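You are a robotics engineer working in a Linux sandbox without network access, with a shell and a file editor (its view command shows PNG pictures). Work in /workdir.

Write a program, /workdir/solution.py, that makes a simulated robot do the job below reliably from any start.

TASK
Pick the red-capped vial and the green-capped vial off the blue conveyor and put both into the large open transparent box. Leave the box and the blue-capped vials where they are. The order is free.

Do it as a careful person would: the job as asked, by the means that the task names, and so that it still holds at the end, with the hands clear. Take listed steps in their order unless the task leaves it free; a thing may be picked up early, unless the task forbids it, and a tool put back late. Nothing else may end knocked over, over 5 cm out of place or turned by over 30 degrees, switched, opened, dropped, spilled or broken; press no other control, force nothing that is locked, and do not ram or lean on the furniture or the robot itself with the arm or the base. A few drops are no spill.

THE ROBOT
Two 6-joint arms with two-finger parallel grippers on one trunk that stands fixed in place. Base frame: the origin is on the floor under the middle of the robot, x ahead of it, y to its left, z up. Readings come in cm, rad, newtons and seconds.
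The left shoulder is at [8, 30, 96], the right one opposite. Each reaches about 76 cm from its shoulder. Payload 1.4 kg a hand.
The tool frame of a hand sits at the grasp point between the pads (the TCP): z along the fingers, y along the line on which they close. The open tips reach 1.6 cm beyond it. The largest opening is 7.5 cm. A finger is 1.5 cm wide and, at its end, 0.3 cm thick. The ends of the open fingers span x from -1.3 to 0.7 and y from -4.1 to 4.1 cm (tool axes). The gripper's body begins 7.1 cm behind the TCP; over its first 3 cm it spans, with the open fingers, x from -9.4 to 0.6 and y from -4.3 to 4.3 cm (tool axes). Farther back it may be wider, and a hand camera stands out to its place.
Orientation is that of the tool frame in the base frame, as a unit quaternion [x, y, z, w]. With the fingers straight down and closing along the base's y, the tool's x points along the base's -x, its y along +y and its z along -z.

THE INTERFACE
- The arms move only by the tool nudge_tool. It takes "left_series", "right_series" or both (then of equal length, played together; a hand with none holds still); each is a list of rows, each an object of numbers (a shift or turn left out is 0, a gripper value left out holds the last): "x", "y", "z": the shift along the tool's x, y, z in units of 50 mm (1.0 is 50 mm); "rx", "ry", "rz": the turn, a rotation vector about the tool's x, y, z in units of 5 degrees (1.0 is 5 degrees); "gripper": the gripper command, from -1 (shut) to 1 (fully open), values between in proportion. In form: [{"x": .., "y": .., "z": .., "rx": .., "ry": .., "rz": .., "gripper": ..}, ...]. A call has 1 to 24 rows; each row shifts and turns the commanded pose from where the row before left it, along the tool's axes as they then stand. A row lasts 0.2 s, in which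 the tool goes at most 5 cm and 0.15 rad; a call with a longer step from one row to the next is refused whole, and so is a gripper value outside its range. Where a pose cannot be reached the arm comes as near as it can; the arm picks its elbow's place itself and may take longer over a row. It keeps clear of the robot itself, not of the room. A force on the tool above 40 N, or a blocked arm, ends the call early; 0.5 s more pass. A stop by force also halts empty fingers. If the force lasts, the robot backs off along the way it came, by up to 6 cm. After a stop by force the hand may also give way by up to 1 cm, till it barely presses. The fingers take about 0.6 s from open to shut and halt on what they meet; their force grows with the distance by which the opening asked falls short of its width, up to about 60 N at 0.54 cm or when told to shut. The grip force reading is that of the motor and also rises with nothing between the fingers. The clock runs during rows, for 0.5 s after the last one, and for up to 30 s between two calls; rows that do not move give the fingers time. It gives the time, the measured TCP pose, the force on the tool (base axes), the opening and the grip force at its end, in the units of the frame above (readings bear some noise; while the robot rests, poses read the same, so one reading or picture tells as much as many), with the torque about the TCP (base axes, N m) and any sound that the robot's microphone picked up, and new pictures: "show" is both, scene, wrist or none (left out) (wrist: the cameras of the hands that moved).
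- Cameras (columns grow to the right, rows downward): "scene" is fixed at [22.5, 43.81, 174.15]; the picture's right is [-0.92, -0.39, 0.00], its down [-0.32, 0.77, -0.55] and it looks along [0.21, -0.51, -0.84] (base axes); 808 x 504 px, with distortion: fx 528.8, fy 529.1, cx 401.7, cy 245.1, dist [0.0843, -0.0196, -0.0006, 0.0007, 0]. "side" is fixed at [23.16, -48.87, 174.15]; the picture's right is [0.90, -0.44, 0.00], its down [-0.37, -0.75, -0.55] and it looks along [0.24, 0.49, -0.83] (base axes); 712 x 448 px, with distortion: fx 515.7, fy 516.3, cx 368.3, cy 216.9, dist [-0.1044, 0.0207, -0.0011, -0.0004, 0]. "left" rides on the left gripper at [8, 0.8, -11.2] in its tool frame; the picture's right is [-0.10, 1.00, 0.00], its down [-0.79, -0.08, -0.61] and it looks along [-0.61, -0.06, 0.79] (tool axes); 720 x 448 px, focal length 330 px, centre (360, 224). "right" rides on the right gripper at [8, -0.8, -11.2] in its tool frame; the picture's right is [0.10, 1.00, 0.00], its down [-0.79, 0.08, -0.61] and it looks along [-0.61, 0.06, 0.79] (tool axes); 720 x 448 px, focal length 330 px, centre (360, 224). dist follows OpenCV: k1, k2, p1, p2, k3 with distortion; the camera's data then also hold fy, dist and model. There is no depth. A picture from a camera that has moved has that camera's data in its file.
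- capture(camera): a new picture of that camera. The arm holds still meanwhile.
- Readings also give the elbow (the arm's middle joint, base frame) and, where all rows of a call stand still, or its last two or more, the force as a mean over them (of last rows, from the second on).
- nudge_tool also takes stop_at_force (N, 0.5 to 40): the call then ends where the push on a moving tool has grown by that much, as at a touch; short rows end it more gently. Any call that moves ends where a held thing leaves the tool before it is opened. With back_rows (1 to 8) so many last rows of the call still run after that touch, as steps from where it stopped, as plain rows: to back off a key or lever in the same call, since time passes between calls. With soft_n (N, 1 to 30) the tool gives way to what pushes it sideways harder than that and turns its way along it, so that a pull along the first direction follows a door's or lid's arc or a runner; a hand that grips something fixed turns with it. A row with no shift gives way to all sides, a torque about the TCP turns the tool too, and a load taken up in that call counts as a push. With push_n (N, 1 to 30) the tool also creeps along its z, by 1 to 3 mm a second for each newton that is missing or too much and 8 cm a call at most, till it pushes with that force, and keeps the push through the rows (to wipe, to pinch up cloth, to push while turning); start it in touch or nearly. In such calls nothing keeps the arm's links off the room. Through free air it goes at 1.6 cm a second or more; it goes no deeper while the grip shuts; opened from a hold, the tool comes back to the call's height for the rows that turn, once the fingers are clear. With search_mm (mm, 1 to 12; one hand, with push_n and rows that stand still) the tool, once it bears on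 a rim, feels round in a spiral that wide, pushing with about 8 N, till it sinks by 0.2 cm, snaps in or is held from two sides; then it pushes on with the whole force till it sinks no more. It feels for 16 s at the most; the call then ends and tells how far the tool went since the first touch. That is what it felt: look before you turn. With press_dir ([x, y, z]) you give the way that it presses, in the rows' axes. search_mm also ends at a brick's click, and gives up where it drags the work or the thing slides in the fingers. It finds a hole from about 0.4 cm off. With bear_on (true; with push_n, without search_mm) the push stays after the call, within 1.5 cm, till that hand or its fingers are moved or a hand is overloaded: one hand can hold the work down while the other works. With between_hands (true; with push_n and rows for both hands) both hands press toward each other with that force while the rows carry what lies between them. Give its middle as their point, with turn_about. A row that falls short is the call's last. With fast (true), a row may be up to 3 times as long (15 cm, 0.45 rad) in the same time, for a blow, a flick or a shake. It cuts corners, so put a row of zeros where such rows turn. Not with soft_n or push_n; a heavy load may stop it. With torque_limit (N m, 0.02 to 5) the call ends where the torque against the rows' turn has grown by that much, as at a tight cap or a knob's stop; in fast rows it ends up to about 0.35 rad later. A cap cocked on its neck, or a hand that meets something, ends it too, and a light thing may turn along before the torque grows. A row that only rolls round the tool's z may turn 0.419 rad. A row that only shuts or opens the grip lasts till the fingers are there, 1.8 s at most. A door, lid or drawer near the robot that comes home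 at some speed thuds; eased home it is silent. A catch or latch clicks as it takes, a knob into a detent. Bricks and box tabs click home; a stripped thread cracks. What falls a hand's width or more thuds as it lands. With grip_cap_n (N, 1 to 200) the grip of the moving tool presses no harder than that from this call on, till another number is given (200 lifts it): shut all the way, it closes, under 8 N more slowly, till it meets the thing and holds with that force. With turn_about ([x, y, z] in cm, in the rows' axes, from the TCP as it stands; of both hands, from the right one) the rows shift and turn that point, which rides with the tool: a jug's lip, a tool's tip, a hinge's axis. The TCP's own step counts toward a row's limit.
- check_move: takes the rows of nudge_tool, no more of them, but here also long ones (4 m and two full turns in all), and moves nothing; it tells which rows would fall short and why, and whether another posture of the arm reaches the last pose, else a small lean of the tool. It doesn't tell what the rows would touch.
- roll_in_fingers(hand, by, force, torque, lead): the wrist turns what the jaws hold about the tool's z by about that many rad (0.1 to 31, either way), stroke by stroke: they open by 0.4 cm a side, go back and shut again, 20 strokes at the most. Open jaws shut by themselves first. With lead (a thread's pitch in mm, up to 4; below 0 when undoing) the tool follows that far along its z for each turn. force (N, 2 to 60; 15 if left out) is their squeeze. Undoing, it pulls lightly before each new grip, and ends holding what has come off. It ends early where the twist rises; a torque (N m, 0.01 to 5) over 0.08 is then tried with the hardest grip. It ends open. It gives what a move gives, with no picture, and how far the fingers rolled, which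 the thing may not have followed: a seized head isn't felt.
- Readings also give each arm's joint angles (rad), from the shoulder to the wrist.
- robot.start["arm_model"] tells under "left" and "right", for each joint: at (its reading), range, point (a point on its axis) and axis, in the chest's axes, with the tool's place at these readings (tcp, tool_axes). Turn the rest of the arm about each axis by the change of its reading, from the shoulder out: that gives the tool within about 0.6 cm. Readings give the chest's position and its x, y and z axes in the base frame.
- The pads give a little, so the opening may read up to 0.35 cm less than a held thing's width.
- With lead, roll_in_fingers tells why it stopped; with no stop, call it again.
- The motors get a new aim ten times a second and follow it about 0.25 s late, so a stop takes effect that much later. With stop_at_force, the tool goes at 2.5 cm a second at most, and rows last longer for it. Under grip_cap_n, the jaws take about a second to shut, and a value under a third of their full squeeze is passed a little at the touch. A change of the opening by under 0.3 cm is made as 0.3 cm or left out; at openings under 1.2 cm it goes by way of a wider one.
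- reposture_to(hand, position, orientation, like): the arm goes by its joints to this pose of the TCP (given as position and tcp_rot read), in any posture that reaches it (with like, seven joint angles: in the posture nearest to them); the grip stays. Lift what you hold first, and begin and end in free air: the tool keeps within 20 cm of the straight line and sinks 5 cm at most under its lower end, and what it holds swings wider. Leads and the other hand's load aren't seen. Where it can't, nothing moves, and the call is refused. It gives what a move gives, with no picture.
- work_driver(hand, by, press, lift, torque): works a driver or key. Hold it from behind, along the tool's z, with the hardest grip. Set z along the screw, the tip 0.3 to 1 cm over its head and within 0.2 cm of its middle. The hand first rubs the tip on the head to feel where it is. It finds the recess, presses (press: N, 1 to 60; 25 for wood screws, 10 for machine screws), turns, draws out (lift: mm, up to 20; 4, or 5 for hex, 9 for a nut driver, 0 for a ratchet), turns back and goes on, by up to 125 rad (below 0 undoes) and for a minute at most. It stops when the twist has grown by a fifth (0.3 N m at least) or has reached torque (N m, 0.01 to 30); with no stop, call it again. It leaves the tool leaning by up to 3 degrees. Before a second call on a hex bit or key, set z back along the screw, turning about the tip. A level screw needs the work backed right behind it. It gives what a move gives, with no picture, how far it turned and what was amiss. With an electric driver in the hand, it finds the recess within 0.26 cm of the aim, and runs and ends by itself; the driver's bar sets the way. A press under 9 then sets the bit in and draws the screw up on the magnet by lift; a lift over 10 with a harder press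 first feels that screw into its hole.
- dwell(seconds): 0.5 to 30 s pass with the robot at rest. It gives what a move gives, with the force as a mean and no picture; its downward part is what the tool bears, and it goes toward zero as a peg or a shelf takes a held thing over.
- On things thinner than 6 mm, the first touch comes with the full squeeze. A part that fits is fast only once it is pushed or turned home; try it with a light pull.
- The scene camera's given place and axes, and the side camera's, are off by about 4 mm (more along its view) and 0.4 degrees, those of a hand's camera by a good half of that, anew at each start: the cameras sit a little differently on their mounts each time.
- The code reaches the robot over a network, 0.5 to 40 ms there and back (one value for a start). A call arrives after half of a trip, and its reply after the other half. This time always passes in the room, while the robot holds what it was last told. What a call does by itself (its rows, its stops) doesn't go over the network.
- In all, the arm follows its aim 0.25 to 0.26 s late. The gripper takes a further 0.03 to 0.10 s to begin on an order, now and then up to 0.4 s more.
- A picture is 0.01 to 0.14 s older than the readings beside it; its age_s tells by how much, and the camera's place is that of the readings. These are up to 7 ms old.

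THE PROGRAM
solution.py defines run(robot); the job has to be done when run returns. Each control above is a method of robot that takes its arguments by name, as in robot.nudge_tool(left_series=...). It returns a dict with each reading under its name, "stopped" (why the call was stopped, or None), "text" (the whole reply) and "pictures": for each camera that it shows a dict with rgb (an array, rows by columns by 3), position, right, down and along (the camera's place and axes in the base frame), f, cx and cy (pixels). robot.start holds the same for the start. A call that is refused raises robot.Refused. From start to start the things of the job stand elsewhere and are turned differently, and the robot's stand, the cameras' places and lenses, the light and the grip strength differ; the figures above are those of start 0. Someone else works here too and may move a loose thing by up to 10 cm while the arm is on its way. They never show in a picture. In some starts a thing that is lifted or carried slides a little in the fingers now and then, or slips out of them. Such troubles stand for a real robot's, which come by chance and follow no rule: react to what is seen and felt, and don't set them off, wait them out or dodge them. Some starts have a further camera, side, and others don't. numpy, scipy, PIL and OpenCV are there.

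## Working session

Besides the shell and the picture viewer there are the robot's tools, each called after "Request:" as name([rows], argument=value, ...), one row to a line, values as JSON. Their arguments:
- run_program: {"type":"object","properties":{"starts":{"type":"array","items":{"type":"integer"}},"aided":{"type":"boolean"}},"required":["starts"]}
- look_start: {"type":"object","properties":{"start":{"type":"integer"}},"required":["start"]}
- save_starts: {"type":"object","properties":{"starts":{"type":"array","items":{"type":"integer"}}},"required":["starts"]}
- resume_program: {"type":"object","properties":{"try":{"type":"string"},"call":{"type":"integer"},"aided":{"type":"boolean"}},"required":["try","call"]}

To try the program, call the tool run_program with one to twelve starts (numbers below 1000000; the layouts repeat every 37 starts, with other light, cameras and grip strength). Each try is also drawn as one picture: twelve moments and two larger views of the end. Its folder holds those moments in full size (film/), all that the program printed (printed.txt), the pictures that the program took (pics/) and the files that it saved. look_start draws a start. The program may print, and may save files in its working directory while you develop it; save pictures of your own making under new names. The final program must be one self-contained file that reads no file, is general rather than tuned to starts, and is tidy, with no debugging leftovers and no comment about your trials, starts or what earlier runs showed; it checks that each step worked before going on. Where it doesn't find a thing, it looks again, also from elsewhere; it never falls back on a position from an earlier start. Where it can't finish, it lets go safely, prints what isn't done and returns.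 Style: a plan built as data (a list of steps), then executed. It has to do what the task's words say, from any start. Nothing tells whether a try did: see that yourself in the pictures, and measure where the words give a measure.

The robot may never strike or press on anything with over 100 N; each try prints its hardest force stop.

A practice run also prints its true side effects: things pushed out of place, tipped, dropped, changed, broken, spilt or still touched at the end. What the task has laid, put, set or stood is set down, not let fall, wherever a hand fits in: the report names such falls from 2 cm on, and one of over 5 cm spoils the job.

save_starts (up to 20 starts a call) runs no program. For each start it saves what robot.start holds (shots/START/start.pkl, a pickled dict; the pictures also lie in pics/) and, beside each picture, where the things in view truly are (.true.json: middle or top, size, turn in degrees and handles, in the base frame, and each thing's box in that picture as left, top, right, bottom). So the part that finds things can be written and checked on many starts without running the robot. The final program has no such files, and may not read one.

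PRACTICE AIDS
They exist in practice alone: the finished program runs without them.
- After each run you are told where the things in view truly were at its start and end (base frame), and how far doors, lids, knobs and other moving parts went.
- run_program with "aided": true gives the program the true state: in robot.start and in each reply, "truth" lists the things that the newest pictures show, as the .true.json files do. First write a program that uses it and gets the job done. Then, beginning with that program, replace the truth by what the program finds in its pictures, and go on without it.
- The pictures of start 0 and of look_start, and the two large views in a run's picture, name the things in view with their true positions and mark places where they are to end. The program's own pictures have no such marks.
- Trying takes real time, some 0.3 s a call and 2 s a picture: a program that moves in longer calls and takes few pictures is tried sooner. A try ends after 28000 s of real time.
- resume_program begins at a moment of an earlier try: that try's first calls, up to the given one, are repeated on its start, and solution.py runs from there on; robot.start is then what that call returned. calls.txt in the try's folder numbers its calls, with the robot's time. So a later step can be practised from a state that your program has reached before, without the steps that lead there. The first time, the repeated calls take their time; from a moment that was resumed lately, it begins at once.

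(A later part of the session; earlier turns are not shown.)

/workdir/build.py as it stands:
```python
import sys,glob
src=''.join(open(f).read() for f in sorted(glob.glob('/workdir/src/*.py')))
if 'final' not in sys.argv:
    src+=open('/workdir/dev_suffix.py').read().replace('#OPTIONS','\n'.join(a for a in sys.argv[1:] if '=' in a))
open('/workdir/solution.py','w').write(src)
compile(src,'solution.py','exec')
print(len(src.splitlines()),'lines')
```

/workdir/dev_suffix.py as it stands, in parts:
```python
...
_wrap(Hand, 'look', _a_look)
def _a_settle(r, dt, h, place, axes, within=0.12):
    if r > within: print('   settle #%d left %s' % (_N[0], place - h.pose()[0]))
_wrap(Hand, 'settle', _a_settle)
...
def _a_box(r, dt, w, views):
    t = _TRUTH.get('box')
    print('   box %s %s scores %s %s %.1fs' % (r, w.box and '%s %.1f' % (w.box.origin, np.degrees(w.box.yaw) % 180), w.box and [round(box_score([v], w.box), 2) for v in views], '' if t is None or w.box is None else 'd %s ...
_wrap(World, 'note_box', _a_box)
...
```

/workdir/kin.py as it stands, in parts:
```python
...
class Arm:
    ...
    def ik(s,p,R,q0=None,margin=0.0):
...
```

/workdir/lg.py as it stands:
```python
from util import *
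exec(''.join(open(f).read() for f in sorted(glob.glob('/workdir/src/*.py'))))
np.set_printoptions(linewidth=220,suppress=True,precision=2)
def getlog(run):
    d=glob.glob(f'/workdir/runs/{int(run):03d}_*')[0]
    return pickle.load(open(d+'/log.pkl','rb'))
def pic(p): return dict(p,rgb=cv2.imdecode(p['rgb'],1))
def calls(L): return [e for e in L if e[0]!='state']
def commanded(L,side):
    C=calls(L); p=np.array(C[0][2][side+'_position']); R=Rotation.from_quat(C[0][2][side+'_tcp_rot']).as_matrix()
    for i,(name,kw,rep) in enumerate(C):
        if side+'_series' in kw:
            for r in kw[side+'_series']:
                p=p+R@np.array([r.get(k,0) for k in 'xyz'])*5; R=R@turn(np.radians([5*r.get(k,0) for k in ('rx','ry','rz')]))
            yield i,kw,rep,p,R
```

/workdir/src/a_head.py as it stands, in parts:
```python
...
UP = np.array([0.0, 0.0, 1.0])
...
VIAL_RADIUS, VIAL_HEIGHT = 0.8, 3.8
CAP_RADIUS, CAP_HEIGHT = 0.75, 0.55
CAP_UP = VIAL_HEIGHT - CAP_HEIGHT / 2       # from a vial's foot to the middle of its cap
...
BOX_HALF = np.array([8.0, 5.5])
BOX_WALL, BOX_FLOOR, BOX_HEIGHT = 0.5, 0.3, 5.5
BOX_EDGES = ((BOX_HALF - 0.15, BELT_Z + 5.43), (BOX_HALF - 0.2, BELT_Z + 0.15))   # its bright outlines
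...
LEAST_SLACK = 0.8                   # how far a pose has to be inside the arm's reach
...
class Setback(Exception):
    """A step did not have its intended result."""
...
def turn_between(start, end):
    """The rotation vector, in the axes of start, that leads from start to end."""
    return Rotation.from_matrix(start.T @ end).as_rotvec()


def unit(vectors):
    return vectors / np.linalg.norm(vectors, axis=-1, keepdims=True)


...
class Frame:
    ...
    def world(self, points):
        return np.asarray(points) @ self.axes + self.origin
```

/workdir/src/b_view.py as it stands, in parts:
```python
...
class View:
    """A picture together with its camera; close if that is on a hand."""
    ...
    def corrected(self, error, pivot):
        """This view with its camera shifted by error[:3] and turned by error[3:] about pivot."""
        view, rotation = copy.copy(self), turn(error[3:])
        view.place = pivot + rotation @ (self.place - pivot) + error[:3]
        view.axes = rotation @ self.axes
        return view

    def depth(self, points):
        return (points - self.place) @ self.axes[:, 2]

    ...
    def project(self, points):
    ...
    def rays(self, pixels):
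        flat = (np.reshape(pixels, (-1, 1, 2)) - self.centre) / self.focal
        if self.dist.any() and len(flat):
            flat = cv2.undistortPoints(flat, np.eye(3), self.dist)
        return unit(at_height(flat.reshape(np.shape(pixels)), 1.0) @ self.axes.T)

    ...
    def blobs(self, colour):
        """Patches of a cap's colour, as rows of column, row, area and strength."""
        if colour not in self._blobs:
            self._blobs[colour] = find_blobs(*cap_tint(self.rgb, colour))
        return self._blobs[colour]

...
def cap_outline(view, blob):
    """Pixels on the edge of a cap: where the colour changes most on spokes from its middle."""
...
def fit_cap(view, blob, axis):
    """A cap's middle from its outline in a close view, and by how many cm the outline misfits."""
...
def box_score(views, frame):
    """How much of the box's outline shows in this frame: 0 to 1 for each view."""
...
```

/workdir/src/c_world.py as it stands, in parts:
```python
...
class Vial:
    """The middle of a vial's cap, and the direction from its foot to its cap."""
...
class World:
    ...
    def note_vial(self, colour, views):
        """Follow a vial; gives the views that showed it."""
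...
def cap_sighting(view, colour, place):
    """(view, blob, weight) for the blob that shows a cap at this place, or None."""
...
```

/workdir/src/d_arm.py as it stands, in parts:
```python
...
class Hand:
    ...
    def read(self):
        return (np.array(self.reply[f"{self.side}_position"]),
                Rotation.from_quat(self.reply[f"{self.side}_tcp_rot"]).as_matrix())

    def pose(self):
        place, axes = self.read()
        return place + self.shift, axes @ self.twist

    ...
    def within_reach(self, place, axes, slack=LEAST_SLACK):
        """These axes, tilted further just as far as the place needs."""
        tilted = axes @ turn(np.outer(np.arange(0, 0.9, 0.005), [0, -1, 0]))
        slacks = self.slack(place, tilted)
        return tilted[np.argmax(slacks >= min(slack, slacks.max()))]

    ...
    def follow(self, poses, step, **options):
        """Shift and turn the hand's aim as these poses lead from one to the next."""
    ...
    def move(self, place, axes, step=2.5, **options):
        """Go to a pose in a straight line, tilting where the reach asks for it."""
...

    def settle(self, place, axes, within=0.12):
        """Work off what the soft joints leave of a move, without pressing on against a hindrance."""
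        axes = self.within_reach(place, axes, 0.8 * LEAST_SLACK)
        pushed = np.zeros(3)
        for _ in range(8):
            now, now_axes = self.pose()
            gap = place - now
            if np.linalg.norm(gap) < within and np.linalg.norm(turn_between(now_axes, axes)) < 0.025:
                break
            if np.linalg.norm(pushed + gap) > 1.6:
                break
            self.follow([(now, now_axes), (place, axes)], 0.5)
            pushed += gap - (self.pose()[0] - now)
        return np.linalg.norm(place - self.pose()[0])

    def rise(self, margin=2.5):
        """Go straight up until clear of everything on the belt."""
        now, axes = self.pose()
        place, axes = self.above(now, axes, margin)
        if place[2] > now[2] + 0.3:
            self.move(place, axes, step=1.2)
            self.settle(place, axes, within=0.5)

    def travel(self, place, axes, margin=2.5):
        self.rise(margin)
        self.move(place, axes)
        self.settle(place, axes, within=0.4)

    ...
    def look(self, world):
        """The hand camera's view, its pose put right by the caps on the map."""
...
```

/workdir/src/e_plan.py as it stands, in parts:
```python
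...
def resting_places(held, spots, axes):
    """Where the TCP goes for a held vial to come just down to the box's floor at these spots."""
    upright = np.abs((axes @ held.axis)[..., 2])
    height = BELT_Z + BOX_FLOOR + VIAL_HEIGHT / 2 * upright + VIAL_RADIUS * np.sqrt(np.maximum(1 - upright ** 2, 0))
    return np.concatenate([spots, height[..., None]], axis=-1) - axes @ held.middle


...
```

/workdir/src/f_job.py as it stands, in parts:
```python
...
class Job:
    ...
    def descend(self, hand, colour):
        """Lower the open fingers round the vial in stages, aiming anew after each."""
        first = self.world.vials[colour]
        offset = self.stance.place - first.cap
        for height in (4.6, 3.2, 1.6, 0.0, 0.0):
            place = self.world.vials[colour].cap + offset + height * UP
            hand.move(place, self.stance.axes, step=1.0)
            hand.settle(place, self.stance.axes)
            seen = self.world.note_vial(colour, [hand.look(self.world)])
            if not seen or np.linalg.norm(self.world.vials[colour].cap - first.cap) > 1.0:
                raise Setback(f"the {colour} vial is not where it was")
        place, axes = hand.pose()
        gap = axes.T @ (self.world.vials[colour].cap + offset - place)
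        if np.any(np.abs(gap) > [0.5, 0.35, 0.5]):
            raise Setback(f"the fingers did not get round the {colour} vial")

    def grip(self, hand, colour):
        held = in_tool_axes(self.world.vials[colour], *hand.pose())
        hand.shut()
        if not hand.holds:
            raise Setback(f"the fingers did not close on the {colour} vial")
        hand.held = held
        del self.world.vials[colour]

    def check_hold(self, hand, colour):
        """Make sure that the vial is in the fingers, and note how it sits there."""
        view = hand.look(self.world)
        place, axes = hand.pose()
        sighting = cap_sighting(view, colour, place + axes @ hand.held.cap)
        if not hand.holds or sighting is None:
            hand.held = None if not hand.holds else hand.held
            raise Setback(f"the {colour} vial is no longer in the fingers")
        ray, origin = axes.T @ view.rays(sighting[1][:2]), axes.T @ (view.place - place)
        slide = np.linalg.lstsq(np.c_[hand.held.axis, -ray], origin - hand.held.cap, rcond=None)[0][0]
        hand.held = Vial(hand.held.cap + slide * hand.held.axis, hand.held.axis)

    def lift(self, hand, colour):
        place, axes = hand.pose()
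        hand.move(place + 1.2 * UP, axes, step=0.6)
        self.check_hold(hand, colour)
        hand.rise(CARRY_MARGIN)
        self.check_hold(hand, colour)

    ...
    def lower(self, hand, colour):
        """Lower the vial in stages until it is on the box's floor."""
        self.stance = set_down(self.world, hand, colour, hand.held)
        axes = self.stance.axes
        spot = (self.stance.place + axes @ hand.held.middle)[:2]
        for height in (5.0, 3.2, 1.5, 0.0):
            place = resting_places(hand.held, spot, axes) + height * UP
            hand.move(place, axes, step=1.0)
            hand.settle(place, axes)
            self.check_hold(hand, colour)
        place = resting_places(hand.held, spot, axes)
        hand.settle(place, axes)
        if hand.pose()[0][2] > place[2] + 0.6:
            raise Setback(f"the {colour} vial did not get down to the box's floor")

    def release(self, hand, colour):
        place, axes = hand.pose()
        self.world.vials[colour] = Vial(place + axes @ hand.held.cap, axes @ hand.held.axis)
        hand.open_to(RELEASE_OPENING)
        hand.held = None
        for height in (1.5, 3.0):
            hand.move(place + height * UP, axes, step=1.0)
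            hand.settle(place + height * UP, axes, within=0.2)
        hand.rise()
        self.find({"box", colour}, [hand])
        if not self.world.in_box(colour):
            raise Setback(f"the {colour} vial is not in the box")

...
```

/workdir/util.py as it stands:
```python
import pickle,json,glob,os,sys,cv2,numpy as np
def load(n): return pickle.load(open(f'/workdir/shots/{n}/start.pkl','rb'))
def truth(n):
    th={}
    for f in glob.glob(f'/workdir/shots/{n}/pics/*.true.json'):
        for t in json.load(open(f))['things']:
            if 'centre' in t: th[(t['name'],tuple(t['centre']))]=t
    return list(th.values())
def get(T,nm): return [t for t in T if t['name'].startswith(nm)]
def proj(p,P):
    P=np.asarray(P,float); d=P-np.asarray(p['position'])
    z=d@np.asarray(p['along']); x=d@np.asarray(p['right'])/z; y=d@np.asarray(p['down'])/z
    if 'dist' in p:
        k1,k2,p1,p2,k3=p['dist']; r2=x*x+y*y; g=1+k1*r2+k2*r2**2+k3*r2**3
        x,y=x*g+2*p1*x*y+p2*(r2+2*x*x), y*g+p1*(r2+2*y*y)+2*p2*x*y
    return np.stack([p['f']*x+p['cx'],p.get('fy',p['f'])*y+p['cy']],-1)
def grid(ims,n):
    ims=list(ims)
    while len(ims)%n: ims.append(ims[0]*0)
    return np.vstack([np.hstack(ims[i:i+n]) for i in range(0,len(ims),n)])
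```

```bash
cd /workdir; cat > a2.py <<'EOF'
from lg import *
from kin import Arm
L=getlog(sys.argv[1]); side=sys.argv[2]; arm=Arm(L[0][2],side)
pp=None;pm=None
for i,kw,rep,p,R in commanded(L,side):
    m=np.array(rep[side+'_position']); M=Rotation.from_quat(rep[side+'_tcp_rot']).as_matrix()
    q=np.array(rep[side+'_joint angles'])[arm.idx]
    qm,_=arm.ik(m,M,q); qc,_=arm.ik(p,R,q)
    if pp is not None: print(i,'t%.1f'%rep['time_s'],'n%2d'%len(kw[side+'_series']),'dz %5.2f'%(p-pp)[2],'dm %5.2f'%(m-pm)[2],'err',m-p,'eq',((qm-qc)*1000).round(0).astype(int),'F',rep[side+'_force'])
    pp,pm=p,m
EOF
python a2.py 5 left
```

```text
2 t5.4 n11 dz  5.46 dm  5.95 err [ 0.04 -0.25  0.12] eq [  7   3 -10   7   6  -3] F [4.0, -0.3, 2.3]
3 t6.1 n 1 dz  0.00 dm  0.02 err [ 0.11 -0.23  0.14] eq [  5   4 -10   4   3  -5] F [-1.5, -1.0, 0.2]
4 t6.8 n 1 dz  0.00 dm  0.00 err [ 0.11 -0.23  0.14] eq [  5   4 -10   4   3  -5] F [0.1, -1.2, 0.3]
5 t7.6 n 1 dz  0.00 dm  0.00 err [ 0.11 -0.22  0.14] eq [  5   4 -10   4   2  -5] F [0.4, -0.9, 0.4]
6 t8.3 n 1 dz  0.00 dm -0.01 err [ 0.11 -0.22  0.13] eq [  5   4 -10   4   2  -5] F [-0.2, -0.5, 0.0]
8 t14.5 n 1 dz  0.00 dm -0.02 err [ 0.11 -0.18  0.11] eq [ 4  4 -9  3  3 -3] F [0.9, -0.5, 1.2]
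9 t15.4 n 2 dz -2.00 dm -3.08 err [ 0.01 -0.19 -0.97] eq [ 5 19 -5 10  3 -4] F [6.6, 0.2, 3.1]
10 t16.2 n 1 dz  0.00 dm -0.01 err [ 0.01 -0.19 -0.98] eq [ 5 19 -4 10  3 -4] F [6.5, -0.1, 1.8]
11 t16.9 n 1 dz  0.00 dm  0.00 err [ 0.01 -0.19 -0.98] eq [ 5 19 -4 10  3 -4] F [6.9, 0.7, 1.3]
12 t17.8 n 2 dz -2.00 dm -1.82 err [ 0.05 -0.15 -0.8 ] eq [ 4 17 -4  6  3 -4] F [6.6, 0.0, 2.1]
13 t18.5 n 1 dz  0.00 dm  0.00 err [ 0.05 -0.13 -0.8 ] eq [ 3 17 -4  6  2 -5] F [5.7, 1.3, 1.2]
14 t19.3 n 1 dz  0.00 dm  0.00 err [ 0.04 -0.13 -0.8 ] eq [ 3 16 -4  5  2 -5] F [5.8, 0.4, 1.5]
15 t20.2 n 2 dz -2.00 dm -1.61 err [ 0.1  -0.13 -0.41] eq [  3  14 -11   9   2  -4] F [4.6, -0.2, 2.6]
16 t20.9 n 1 dz  0.00 dm  0.00 err [ 0.1  -0.13 -0.41] eq [  3  14 -11   9   2  -4] F [4.9, 0.1, 1.2]
17 t21.6 n 1 dz  0.00 dm  0.00 err [ 0.09 -0.13 -0.41] eq [  3  13 -11   9   2  -4] F [3.4, -0.7, 1.2]
18 t22.5 n 2 dz  2.00 dm  1.26 err [ 0.02 -0.1  -1.15] eq [  3  14  15 -13   3  -3] F [-0.7, -0.5, -2.7]
19 t23.3 n 1 dz  0.00 dm  0.02 err [ 0.03 -0.1  -1.13] eq [  3  14  13 -12   3  -3] F [0.2, -0.4, -3.3]
20 t24.0 n 1 dz  0.00 dm  0.01 err [ 0.03 -0.09 -1.12] eq [  3  14  13 -11   2  -3] F [-0.5, -0.1, -2.6]
21 t24.9 n 2 dz  2.00 dm  2.34 err [ 0.05 -0.1  -0.78] eq [ 3 10  9 -8  2 -5] F [-0.9, 0.0, -2.4]
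22 t25.6 n 1 dz  0.00 dm  0.02 err [ 0.05 -0.13 -0.76] eq [ 3 10  8 -7  2 -4] F [-1.1, -0.9, -2.1]
23 t26.3 n 1 dz  0.00 dm  0.00 err [ 0.05 -0.12 -0.76] eq [ 3 10  8 -7  2 -5] F [-0.2, 0.2, -1.3]
24 t27.3 n 2 dz  2.00 dm  2.53 err [-0.05 -0.09 -0.23] eq [  2  -5  17 -12   2  -3] F [0.1, -0.7, -1.2]
25 t28.0 n 1 dz  0.00 dm -0.01 err [-0.05 -0.1  -0.24] eq [  3  -5  18 -13   5  -3] F [-2.2, -0.9, -1.6]
26 t28.7 n 1 dz  0.00 dm  0.01 err [-0.04 -0.09 -0.23] eq [  3  -5  16 -12   4  -3] F [-3.1, -1.0, -2.6]
27 t30.0 n 4 dz -2.00 dm -2.10 err [ 0.05 -0.08 -0.33] eq [  2  11 -11  11   2  -3] F [5.8, 0.7, 1.6]
28 t30.7 n 1 dz  0.00 dm -0.01 err [ 0.05 -0.08 -0.34] eq [  2  11 -11  11   2  -3] F [4.4, 1.2, 2.0]
29 t31.5 n 1 dz  0.00 dm  0.00 err [ 0.04 -0.08 -0.34] eq [  2  11 -10  11   2  -3] F [4.4, -0.1, 1.8]
30 t32.8 n 4 dz -2.00 dm -2.28 err [ 0.02 -0.06 -0.62] eq [  2  15 -10  12   2  -4] F [1.0, -0.4, 0.6]
31 t33.5 n 1 dz  0.00 dm  0.01 err [ 0.02 -0.07 -0.61] eq [  2  15 -10  12   2  -4] F [4.7, 0.1, 1.4]
32 t34.2 n 1 dz  0.00 dm  0.00 err [ 0.01 -0.07 -0.61] eq [  2  15 -10  12   2  -4] F [5.6, 0.1, 1.5]
33 t35.6 n 4 dz -2.00 dm -1.53 err [ 0.16 -0.03 -0.14] eq [  1  14 -21  16   1  -4] F [4.4, -0.3, 2.2]
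34 t36.3 n 1 dz  0.00 dm -0.01 err [ 0.16 -0.03 -0.15] eq [  1  14 -20  15   1  -4] F [5.1, -0.7, 1.2]
35 t37.0 n 1 dz  0.00 dm  0.00 err [ 0.16 -0.03 -0.15] eq [  1  14 -20  15   1  -4] F [4.3, 0.5, 1.2]
36 t38.3 n 4 dz  2.00 dm  1.17 err [-0.   -0.07 -0.98] eq [ 2 13 10 -7  2 -4] F [-1.3, -0.6, -1.8]
37 t39.0 n 1 dz  0.00 dm  0.01 err [-0.   -0.07 -0.97] eq [ 2 13  9 -6  2 -4] F [-1.1, -2.0, -2.1]
38 t39.8 n 1 dz  0.00 dm  0.01 err [ 0.01 -0.07 -0.96] eq [ 2 13  8 -6  2 -4] F [-0.6, 0.0, -2.6]
39 t41.1 n 4 dz  2.00 dm  2.57 err [ 0.12 -0.06 -0.39] eq [ 2  8  1 -5  2 -3] F [-1.2, -1.4, -3.0]
40 t41.8 n 1 dz  0.00 dm -0.01 err [ 0.12 -0.05 -0.4 ] eq [ 2  8  2 -5  2 -3] F [-1.6, -0.6, -2.2]
41 t42.5 n 1 dz  0.00 dm  0.01 err [ 0.12 -0.05 -0.39] eq [ 2  8  1 -5  2 -3] F [-1.7, -0.3, -2.9]
42 t43.8 n 4 dz  2.00 dm  2.68 err [ 0.02 -0.02  0.29] eq [ 1 -3 -2 -1  1 -4] F [-9.3, -2.3, -5.0]
43 t44.6 n 1 dz  0.00 dm  0.02 err [ 0.02 -0.04  0.31] eq [ 1 -3 -3  0  1 -4] F [-5.5, 0.3, -2.9]
44 t45.3 n 1 dz  0.00 dm  0.00 err [ 0.02 -0.03  0.31] eq [ 1 -3 -3  0  1 -4] F [-5.3, 1.0, -2.9]
45 t47.4 n 8 dz -2.00 dm -2.50 err [ 0.03  0.01 -0.19] eq [  0   9 -11  11  -2  -4] F [4.3, -1.2, 1.8]
46 t48.1 n 1 dz  0.00 dm -0.01 err [ 0.03  0.01 -0.2 ] eq [  0   9 -11  11  -2  -4] F [3.1, -0.8, 2.2]
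47 t48.8 n 1 dz  0.00 dm  0.00 err [ 0.03  0.01 -0.2 ] eq [  0   9 -11  11  -2  -4] F [4.7, -1.2, 1.8]
48 t51.1 n 8 dz -2.00 dm -2.15 err [ 0.13 -0.01 -0.35] eq [  0  15 -16  13  -1  -4] F [8.0, 0.1, 2.4]
49 t51.8 n 1 dz  0.00 dm -0.08 err [ 0.12  0.01 -0.43] eq [  0  15 -12   9  -2  -4] F [3.5, -1.4, 0.4]
50 t52.5 n 1 dz  0.00 dm  0.00 err [ 0.11  0.01 -0.43] eq [  0  14 -12   9  -2  -4] F [4.4, 0.2, 1.5]
51 t54.6 n 8 dz -2.00 dm -1.92 err [ 0.07 -0.01 -0.35] eq [  0  14 -15  15  -1  -4] F [5.4, -0.4, 1.8]
52 t55.4 n 1 dz  0.00 dm  0.00 err [ 0.07 -0.01 -0.35] eq [  0  14 -15  15  -1  -4] F [3.8, 0.1, 0.9]
53 t56.1 n 1 dz  0.00 dm  0.00 err [ 0.06 -0.01 -0.35] eq [  0  13 -15  15  -1  -4] F [5.4, -0.3, 1.1]
54 t58.2 n 8 dz  2.00 dm  1.49 err [ 0.12 -0.01 -0.86] eq [ 0 16  2 -4 -1 -4] F [-3.0, -0.4, -3.5]
55 t58.9 n 1 dz  0.00 dm  0.01 err [ 0.12 -0.02 -0.85] eq [ 0 16  1 -4 -1 -4] F [-1.3, 0.0, -2.0]
56 t59.6 n 1 dz  0.00 dm  0.01 err [ 0.12 -0.02 -0.84] eq [ 0 16  1 -4 -1 -4] F [-1.1, -0.4, -3.0]
57 t61.8 n 8 dz  2.00 dm  2.35 err [ 0.1  -0.01 -0.49] eq [ 0 11 -3  1 -1 -4] F [-2.1, -0.1, -2.7]
58 t62.5 n 1 dz  0.00 dm  0.01 err [ 0.11 -0.01 -0.48] eq [ 0 11 -4  1 -1 -4] F [-1.4, 0.5, -2.0]
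59 t63.2 n 1 dz  0.00 dm  0.01 err [ 0.11 -0.01 -0.47] eq [ 0 11 -4  2 -1 -4] F [-1.8, -0.1, -2.9]
60 t65.3 n 8 dz  2.00 dm  2.42 err [-0.04 -0.01 -0.05] eq [ 1 -5 10 -8  1 -4] F [-4.2, 0.1, -3.4]
61 t66.0 n 1 dz  0.00 dm  0.01 err [-0.04 -0.01 -0.04] eq [ 1 -5 10 -7  1 -4] F [-3.8, -1.1, -2.4]
62 t66.8 n 1 dz  0.00 dm  0.00 err [-0.03 -0.01 -0.04] eq [ 1 -4  9 -7  1 -4] F [-4.0, -0.5, -2.5]
63 t70.5 n16 dz -2.00 dm -2.49 err [ 0.01 -0.03 -0.53] eq [ 0 11 -4  6 -1 -4] F [6.0, -0.1, 1.4]
64 t71.2 n 1 dz  0.00 dm  0.00 err [ 0.01 -0.03 -0.53] eq [ 0 11 -4  6 -1 -4] F [5.0, -0.9, 0.8]
65 t71.9 n 1 dz  0.00 dm -0.01 err [ 0.   -0.03 -0.54] eq [ 0 10 -2  5 -1 -4] F [5.1, -0.1, 1.4]
66 t75.7 n16 dz -2.00 dm -2.17 err [ 0.04  0.01 -0.71] eq [ 0 15 -4  5 -1 -4] F [5.6, 0.6, 1.3]
67 t76.4 n 1 dz  0.00 dm  0.00 err [ 0.04  0.01 -0.71] eq [ 0 15 -4  5 -1 -4] F [5.4, 0.5, 1.4]
68 t77.1 n 1 dz  0.00 dm  0.00 err [ 0.04  0.01 -0.71] eq [ 0 15 -4  5 -1 -4] F [5.7, 0.5, 2.0]
69 t80.8 n16 dz -2.00 dm -1.93 err [-0.04  0.06 -0.64] eq [-1 12 -3  7  1 -3] F [5.3, 0.1, 1.7]
70 t81.5 n 1 dz  0.00 dm  0.01 err [-0.05  0.04 -0.63] eq [ 0 11 -2  7  1 -3] F [6.4, 0.4, 1.3]
71 t82.3 n 1 dz  0.00 dm  0.00 err [-0.05  0.04 -0.63] eq [ 0 11 -2  7  1 -3] F [3.7, 0.5, 1.5]
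72 t86.0 n16 dz  2.00 dm  1.69 err [ 0.04 -0.13 -0.94] eq [  3  12  11 -10   0  -4] F [-3.2, 0.3, -2.9]
73 t86.7 n 1 dz  0.00 dm  0.01 err [ 0.02 -0.07 -0.93] eq [ 1 11 11 -9  0 -3] F [-2.5, 0.1, -2.8]
74 t87.4 n 1 dz  0.00 dm  0.01 err [ 0.03 -0.07 -0.92] eq [ 1 12 10 -9  0 -3] F [-1.0, -0.8, -1.9]
75 t91.1 n16 dz  2.00 dm  2.31 err [-0.01  0.06 -0.61] eq [-1  6 10 -7  1 -3] F [-1.9, 0.0, -2.4]
76 t91.9 n 1 dz  0.00 dm  0.01 err [ 0.    0.05 -0.6 ] eq [ 0  6  9 -7  1 -3] F [-2.8, -1.0, -2.3]
77 t92.6 n 1 dz  0.00 dm  0.01 err [ 0.    0.05 -0.59] eq [ 0  6  9 -6  1 -3] F [-2.5, -0.9, -2.2]
78 t96.3 n16 dz  2.00 dm  2.75 err [-0.05 -0.11  0.16] eq [ 2 -8 10 -8  0 -2] F [-12.2, 0.0, -5.0]
79 t97.0 n 1 dz  0.00 dm  0.11 err [-0.05 -0.11  0.27] eq [ 2 -9  8 -8 -1 -4] F [-6.2, -0.9, -3.9]
80 t97.8 n 1 dz  0.00 dm  0.00 err [-0.05 -0.11  0.27] eq [ 2 -9  8 -8 -1 -4] F [-6.2, -0.6, -2.5]
81 t103.1 n24 dz -2.00 dm -2.40 err [ 0.13 -0.05 -0.13] eq [  1  12 -17  12  -1  -3] F [5.5, 0.1, 2.5]
82 t103.8 n 1 dz  0.00 dm -0.01 err [ 0.13 -0.05 -0.14] eq [  1  12 -17  12  -1  -3] F [3.0, 0.0, 1.9]
83 t104.5 n 1 dz  0.00 dm -0.01 err [ 0.13 -0.05 -0.15] eq [  1  12 -16  11  -1  -3] F [3.0, 0.2, 1.6]
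84 t109.8 n24 dz -2.00 dm -2.02 err [ 0.12 -0.05 -0.17] eq [  1  16 -26  23  -1  -3] F [4.3, 0.0, 1.7]
85 t110.5 n 1 dz  0.00 dm  0.00 err [ 0.12 -0.04 -0.17] eq [  1  16 -26  23  -1  -3] F [4.5, 0.3, 0.8]
86 t111.3 n 1 dz  0.00 dm  0.00 err [ 0.12 -0.04 -0.17] eq [  1  16 -26  23  -1  -3] F [4.5, 0.9, 1.7]
87 t116.6 n24 dz -2.00 dm -1.86 err [ 0.13 -0.06 -0.03] eq [  1  15 -30  28   0  -3] F [5.3, -0.4, 0.9]
88 t117.3 n 1 dz  0.00 dm  0.00 err [ 0.12 -0.06 -0.03] eq [  1  15 -30  28   0  -3] F [4.2, 0.1, 0.8]
89 t118.0 n 1 dz  0.00 dm  0.00 err [ 0.12 -0.06 -0.03] eq [  1  15 -30  28   0  -3] F [4.2, 0.2, 2.3]
90 t123.3 n24 dz  2.00 dm  1.47 err [ 0.1  -0.03 -0.56] eq [ 1 15 -9  7 -1 -4] F [-1.4, 0.3, -2.2]
91 t124.1 n 1 dz  0.00 dm  0.01 err [ 0.11 -0.03 -0.55] eq [  1  16 -10   8  -1  -4] F [-1.2, -0.4, -2.7]
92 t124.8 n 1 dz  0.00 dm  0.00 err [ 0.11 -0.03 -0.55] eq [  1  16 -10   8  -1  -4] F [-0.9, 0.3, -1.5]
93 t130.1 n24 dz  2.00 dm  2.41 err [ 0.21 -0.02 -0.14] eq [  0  10 -10   1  -1  -3] F [-6.0, -0.2, -2.8]
94 t130.8 n 1 dz  0.00 dm  0.01 err [ 0.21 -0.03 -0.13] eq [  1  10 -10   1  -1  -3] F [-3.7, 0.5, -2.2]
95 t131.6 n 1 dz  0.00 dm  0.01 err [ 0.21 -0.03 -0.12] eq [  1  10 -11   2  -1  -3] F [-4.0, -0.4, -2.7]
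96 t136.9 n24 dz  2.00 dm  2.39 err [ 0.05 -0.05  0.27] eq [ 2 -2 -4 -1  1 -3] F [-5.3, -0.2, -3.3]
97 t137.6 n 1 dz  0.00 dm  0.00 err [ 0.05 -0.05  0.27] eq [ 2 -2 -4 -1  1 -3] F [-5.0, 0.1, -2.9]
98 t138.3 n 1 dz  0.00 dm  0.00 err [ 0.06 -0.05  0.27] eq [ 2 -2 -4 -1  1 -3] F [-5.4, -0.1, -2.5]
100 t147.6 n 1 dz  0.00 dm  0.03 err [ 0.08 -0.05  0.3 ] eq [ 2 -2 -3 -3  1 -3] F [-4.5, -0.6, -1.5]
101 t148.3 n 1 dz -0.25 dm -0.08 err [ 0.1  -0.05  0.47] eq [  2   0 -14   5   1  -3] F [2.2, 0.6, 1.5]
102 t149.0 n 1 dz -0.25 dm -0.49 err [ 0.04 -0.07  0.23] eq [  1   4 -16  13  -1  -3] F [2.4, 0.7, 2.7]
103 t149.8 n 1 dz -0.25 dm -0.26 err [ 0.08 -0.04  0.22] eq [  1   6 -18  13  -1  -3] F [8.2, 0.5, 4.6]
104 t150.5 n 1 dz -0.25 dm -0.41 err [ 0.04 -0.07  0.06] eq [  1   6 -15  13  -1  -3] F [4.4, 0.1, 1.5]
105 t151.3 n 1 dz -0.25 dm -0.27 err [ 0.07 -0.03  0.04] eq [  1  11 -22  19  -1  -4] F [2.9, 0.9, 1.5]
106 t152.0 n 1 dz -0.25 dm -0.53 err [ 0.05 -0.06 -0.24] eq [  1   9 -10  10  -1  -3] F [4.3, -0.4, 1.7]
107 t152.7 n 1 dz -0.25 dm -0.19 err [ 0.15 -0.11 -0.18] eq [  2  12 -16  11  -1  -4] F [-0.3, 0.3, 0.6]
108 t153.4 n 1 dz -0.25 dm -0.32 err [ 0.14  0.01 -0.25] eq [  0  12 -13   8  -2  -4] F [5.9, 0.6, 3.4]
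109 t154.2 n 1 dz -0.25 dm -0.24 err [ 0.15  0.01 -0.24] eq [  1  14 -17  12   2  -3] F [1.6, -0.6, 0.6]
110 t154.9 n 1 dz -0.25 dm -0.37 err [ 0.13 -0.01 -0.36] eq [  0  15 -16  12  -1  -4] F [4.5, -0.5, 0.5]
111 t155.6 n 1 dz -0.25 dm -0.24 err [ 0.13 -0.03 -0.35] eq [  1  15 -16  13  -1  -4] F [4.1, -0.2, 1.1]
112 t156.3 n 1 dz -0.25 dm -0.17 err [ 0.16  0.04 -0.27] eq [  0  17 -22  17   1  -3] F [4.8, 0.3, 2.1]
113 t157.0 n 1 dz  0.25 dm  0.02 err [ 0.16 -0.03 -0.5 ] eq [  1  16 -12   7  -1  -4] F [2.7, -0.9, 0.8]
114 t157.8 n 1 dz  0.25 dm  0.10 err [ 0.16 -0.05 -0.65] eq [ 1 16 -5  1 -1 -3] F [-3.0, 0.1, -3.3]
115 t158.5 n 1 dz  0.25 dm  0.08 err [ 0.13 -0.08 -0.82] eq [ 2 13  5 -7  0 -3] F [-3.6, -0.6, -3.3]
116 t159.2 n 1 dz  0.25 dm  0.54 err [ 0.17  0.04 -0.53] eq [ 0 12 -2 -3  1 -3] F [-2.8, 0.0, -1.4]
117 t159.9 n 1 dz  0.25 dm  0.07 err [ 0.12 -0.03 -0.71] eq [ 1 11  6 -8 -1 -4] F [-1.6, -0.1, -2.2]
118 t160.7 n 1 dz  0.25 dm  0.48 err [ 0.11  0.02 -0.48] eq [ 0 11 -4  1  1 -3] F [-2.9, -0.3, -2.6]
119 t161.5 n 1 dz  0.25 dm  0.47 err [ 0.13 -0.06 -0.26] eq [ 1  9 -5  1 -1 -3] F [-8.0, -0.5, -4.4]
120 t162.2 n 1 dz  0.25 dm  0.31 err [ 0.11 -0.02 -0.2 ] eq [ 0  6 -3 -1 -1 -4] F [-4.0, -0.1, -2.7]
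121 t162.9 n 1 dz  0.25 dm  0.24 err [ 0.07 -0.07 -0.21] eq [ 1  4  0 -2 -1 -3] F [-4.8, 0.5, -4.2]
122 t163.6 n 1 dz  0.25 dm  0.70 err [ 0.17 -0.02  0.24] eq [  1   3 -11   1   1  -4] F [-4.7, 0.9, -3.1]
123 t164.3 n 1 dz  0.25 dm  0.06 err [0.06 0.02 0.05] eq [ 0  1 -3 -1  1 -3] F [-6.7, -1.3, -2.8]
124 t165.1 n 1 dz  0.25 dm  0.46 err [ 0.09 -0.02  0.26] eq [ 1 -2 -2 -4  1 -4] F [-6.0, 0.5, -3.6]
125 t170.4 n24 dz -6.00 dm -6.56 err [ 0.25  0.07 -0.3 ] eq [ -1  20 -25  17   1  -3] F [3.3, 0.8, 1.2]
126 t171.1 n 1 dz  0.00 dm  0.00 err [ 0.25  0.07 -0.3 ] eq [ -1  20 -25  17   1  -3] F [4.3, 0.5, 1.1]
127 t171.8 n 1 dz  0.00 dm  0.00 err [ 0.25  0.07 -0.3 ] eq [ -1  20 -25  17   1  -3] F [3.7, 0.7, 1.6]
128 t177.2 n24 dz  6.00 dm  6.50 err [ 0.18 -0.02  0.2 ] eq [  0   4 -10   0  -1  -3] F [-5.3, -0.9, -3.2]
129 t177.9 n 1 dz  0.00 dm  0.01 err [ 0.18 -0.02  0.21] eq [  0   4 -11   0  -1  -3] F [-5.8, 0.0, -3.5]
130 t178.6 n 1 dz  0.00 dm  0.00 err [ 0.18 -0.02  0.21] eq [  0   4 -11   0  -1  -3] F [-4.9, 0.2, -2.1]
131 t181.5 n12 dz -6.00 dm -6.82 err [ 0.22 -0.08 -0.61] eq [  2  23 -20  13   0  -3] F [4.1, 0.1, 1.6]
132 t182.2 n 1 dz  0.00 dm  0.00 err [ 0.22 -0.08 -0.61] eq [  2  23 -20  13   0  -3] F [5.4, 0.7, 0.9]
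133 t183.0 n 1 dz  0.00 dm  0.00 err [ 0.22 -0.08 -0.61] eq [  2  23 -20  13   0  -3] F [5.4, 0.1, 0.5]
134 t185.9 n12 dz  6.00 dm  6.45 err [ 0.23 -0.01 -0.16] eq [ 0  8 -4 -5 -2 -4] F [-4.3, -0.7, -2.8]
135 t186.6 n 1 dz  0.00 dm  0.00 err [ 0.23 -0.01 -0.16] eq [ 0  8 -4 -5 -2 -4] F [-4.3, -1.6, -2.6]
136 t187.3 n 1 dz  0.00 dm  0.00 err [ 0.23 -0.01 -0.16] eq [ 0  8 -4 -5 -2 -4] F [-3.1, -1.0, -2.7]
```

```bash
cd /workdir; cat > a3.py <<'EOF'
from lg import *
L=getlog(sys.argv[1]); C=calls(L); ims=[]
want=[int(a) for a in sys.argv[2:]]
for e in L:
    if e[0]!='state' or e[1] not in want: continue
    st=e[2]; side=st['side']; rep=C[e[1]][2]; v=View(pic(rep['pictures'][side]),True)
    p=np.array(rep[side+'_position']); R=Rotation.from_quat(rep[side+'_tcp_rot']).as_matrix()
    v=v.corrected(np.r_[st['shift'],R@Rotation.from_matrix(st['twist']).as_rotvec()],p)
    col='green' if side=='right' else 'red'
    b=v.blobs(col); b=b[b[:,2].argmax()]
    m,mis=fit_cap(v,b,UP); o=cap_outline(v,b)
    print(e[1],b,m,mis,'depth',v.depth(m))
    K=5; x0,y0=int(b[0])-45,max(int(b[1])-80,0)
    im=cv2.resize(v.rgb[y0:y0+120,x0:x0+90].astype(np.uint8),None,fx=K,fy=K,interpolation=cv2.INTER_CUBIC)
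    for q in o: cv2.circle(im,tuple(((q-[x0,y0]+.5)*K).astype(int)),1,(255,255,0),-1)
    a=np.linspace(0,6.3,60)
    for dz in (-1,1):
        for q in v.project(m+np.c_[CAP_RADIUS*np.cos(a),CAP_RADIUS*np.sin(a),a*0+dz*CAP_HEIGHT/2]): cv2.circle(im,tuple(((q-[x0,y0]+.5)*K).astype(int)),1,(255,0,255),-1)
    ims.append(im[::-1,::-1,::-1])
cv2.imwrite('v/caps.png',grid(ims,4))
EOF
python a3.py 4 14 27 40 46 93 106 128 134
```

```text
14 [366.67  96.84 681.     0.39] [ 62.78 -15.93  92.5 ] 0.007684626606811327 depth 16.584979932894548
27 [361.11 148.1  657.     0.37] [ 62.8  -15.98  92.63] 0.007804525973901952 depth 15.878354824674444
40 [357.96 212.73 448.     0.25] [ 62.97 -15.92  92.78] 0.009164686870883374 depth 14.575458829553426
46 [361.85 211.36 377.     0.27] [ 71.28 -12.78  97.5 ] 0.11733134934805207 depth 23.68168985432555
93 [354.27 103.36 625.     0.46] [53.19  8.02 92.26] 0.009744327403716837 depth 17.47809794030092
106 [360.05 154.8  656.     0.45] [53.25  8.01 92.43] 0.006718797615222124 depth 15.981756698669974
128 [359.35 208.55 616.     0.42] [53.13  7.99 92.72] 0.00793097493951699 depth 14.238193999074479
134 [358.47 207.36 532.     0.44] [ 53.29   8.04 100.58] 0.041485529381487155 depth 14.337596737331824
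```

View /workdir/v/caps.png

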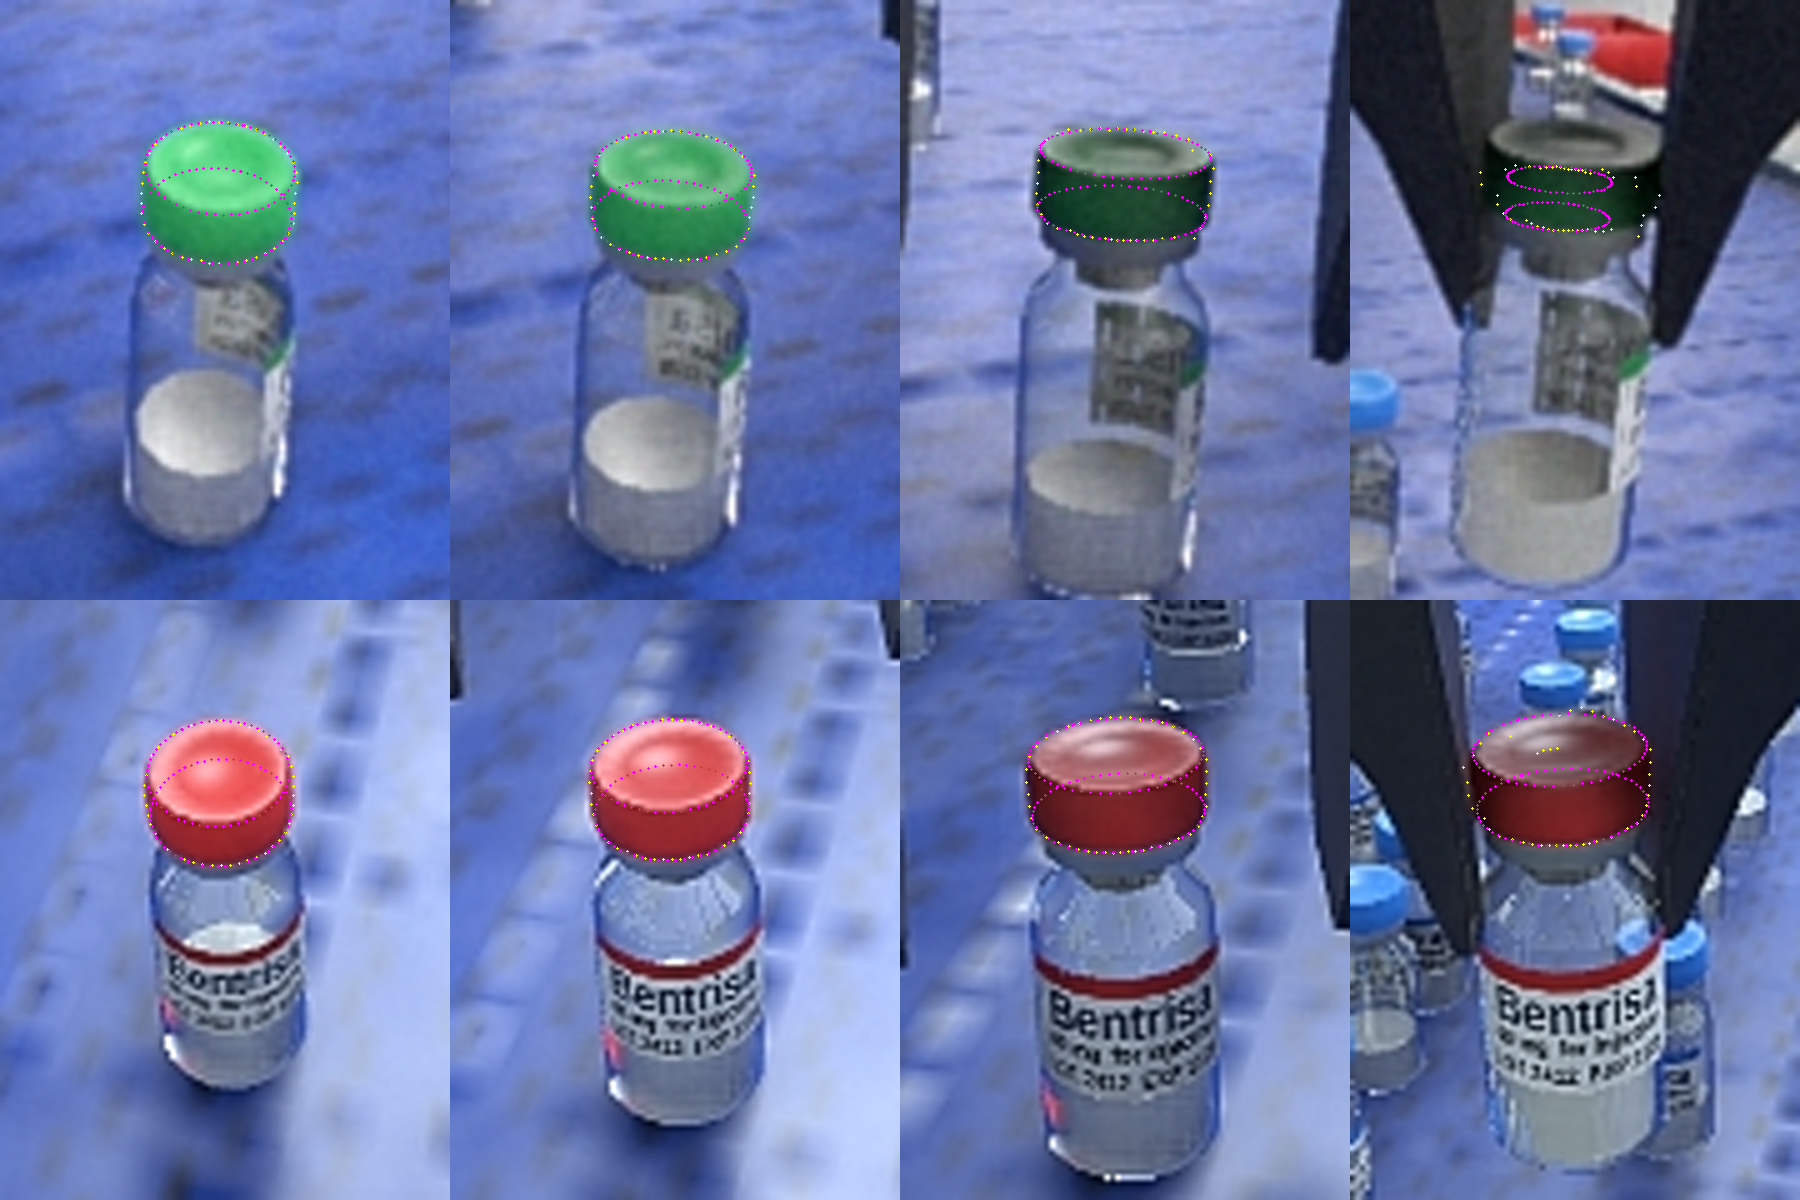

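```bash
cd /workdir; cat > ed.py <<'EOF'
def sub(f,a,b,count=1):
    p=f if '/' in f or f.endswith('.py') else __import__('glob').glob(f'/workdir/src/{f}_*.py')[0]
    s=open(p).read()
    assert s.count(a)>=1,('missing',f,a)
    assert count!=1 or s.count(a)==1,('ambiguous',f,a)
    open(p,'w').write(s.replace(a,b))
def between(f,a,b,new):
    p=__import__('glob').glob(f'/workdir/src/{f}_*.py')[0]
    s=open(p).read(); assert s.count(a)==1,(a,s.count(a)); i=s.index(a); j=s.index(b,i+len(a)) if b else len(s)
    open(p,'w').write(s[:i]+new+s[j:])
EOF
python - <<'EOF'
from ed import *
sub('a','CAP_RADIUS, CAP_HEIGHT = 0.75, 0.55','CAP_RADIUS, CAP_HEIGHT = 0.71, 0.52')
sub('a','BOX_WALL, BOX_FLOOR, BOX_HEIGHT = 0.5, 0.3, 5.5','BOX_WALL, BOX_FLOOR, BOX_HEIGHT = 0.5, 0.35, 5.5')
between('d','    def settle(','    def rise(','''    def settle(self, place, axes, aside=0.13, high=0.2):
        """Work off what the soft joints leave of a move, in small steps and without pressing on a hindrance."""
        axes = self.within_reach(place, axes, 0.8 * LEAST_SLACK)
        wound = np.zeros(3)
        for _ in range(10):
            now, now_axes = self.pose()
            gap = place - now
            gap[2] *= abs(gap[2]) > high
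            if np.linalg.norm(gap) < aside and np.linalg.norm(turn_between(now_axes, axes)) < 0.03:
                break
            step = gap * np.clip(1.1 - np.linalg.norm(gap), 0.65, 1.0)
            if (wound + step) @ unit(step + 1e-9) > 1.8:
                break
            self.follow([(now, now_axes), (now + step, axes)], 0.25)
            wound += now + step - self.pose()[0]

    def creep(self, place, axes, high=0.5):
        """Go slowly to a pose among the things on the belt, the last bit in small steps."""
        drop = self.pose()[0][2] - place[2]
        self.move(place + UP * np.clip(drop, 0, 0.9 - high), axes, step=0.4)
        self.settle(place, axes, high=high)

''')
sub('d','''            self.move(place, axes, step=1.2)
            self.settle(place, axes, within=0.5)''','''            self.move(place, axes, step=1.0)
            self.settle(place, axes, aside=0.6, high=0.4)''')
sub('d','''        self.settle(place, axes, within=0.4)''','''        self.settle(place, axes, aside=0.4, high=0.5)''')
between('f','        for height in (4.6, 3.2, 1.6, 0.0, 0.0):','    def grip(','''        for height in (4.6, 2.8, 1.2, 0.0):
            hand.creep(self.world.vials[colour].cap + offset + height * UP, self.stance.axes, 0.5 if height else 0.2)
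            seen = self.world.note_vial(colour, [hand.look(self.world)])
            if not seen or np.linalg.norm(self.world.vials[colour].cap - first.cap) > 1.0:
                raise Setback(f"the {colour} vial is not where it was")
        aim = self.world.vials[colour].cap + offset
        hand.settle(aim, self.stance.axes)
        place, axes = hand.pose()
        if np.any(np.abs(axes.T @ (aim - place)) > [0.5, 0.35, 0.5]):
            raise Setback(f"the fingers did not get round the {colour} vial")

''')
between('f','        view = hand.look(self.world)\n        place, axes = hand.pose()','    def lift(','''        view = hand.look(self.world)
        if not hand.holds:
            hand.held = None
            raise Setback(f"the {colour} vial is no longer in the fingers")
        place, axes = hand.pose()
        sighting = cap_sighting(view, colour, place + axes @ hand.held.cap)
        if sighting:
            ray, origin = axes.T @ view.rays(sighting[1][:2]), axes.T @ (view.place - place)
            slide = np.linalg.lstsq(np.c_[hand.held.axis, -ray], origin - hand.held.cap, rcond=None)[0][0]
            hand.held = Vial(hand.held.cap + slide * hand.held.axis, hand.held.axis)

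''')
sub('f','''        hand.move(place + 1.2 * UP, axes, step=0.6)
        self.check_hold(hand, colour)
''','''        hand.creep(place + 1.5 * UP, axes)
        self.check_hold(hand, colour)
''')
between('f','        for height in (5.0, 3.2, 1.5, 0.0):','    def release(','''        for height in (5.0, 3.0, 1.2):
            hand.creep(resting_places(hand.held, spot, axes) + height * UP, axes)
            self.check_hold(hand, colour)
        place = resting_places(hand.held, spot, axes)
        hand.creep(place, axes, high=0.12)
        if hand.pose()[0][2] > place[2] + 0.6:
            raise Setback(f"the {colour} vial did not get down to the box's floor")

''')
sub('f','''            hand.move(place + height * UP, axes, step=1.0)
            hand.settle(place + height * UP, axes, within=0.2)
''','''            hand.creep(place + height * UP, axes)
''')
sub('dev_suffix.py','''def _a_settle(r, dt, h, place, axes, within=0.12):
    if r > within: print''','''def _a_settle(r, dt, h, place, axes, aside=0.13, high=0.2):
    g = place - h.pose()[0]
    if np.linalg.norm(g[:2]) > aside or abs(g[2]) > high: print''')
sub('dev_suffix.py','round(box_score([v], w.box), 2)','round(float(box_score([v], w.box)), 2)')
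EOF
python build.py
```

```text
1194 lines
```

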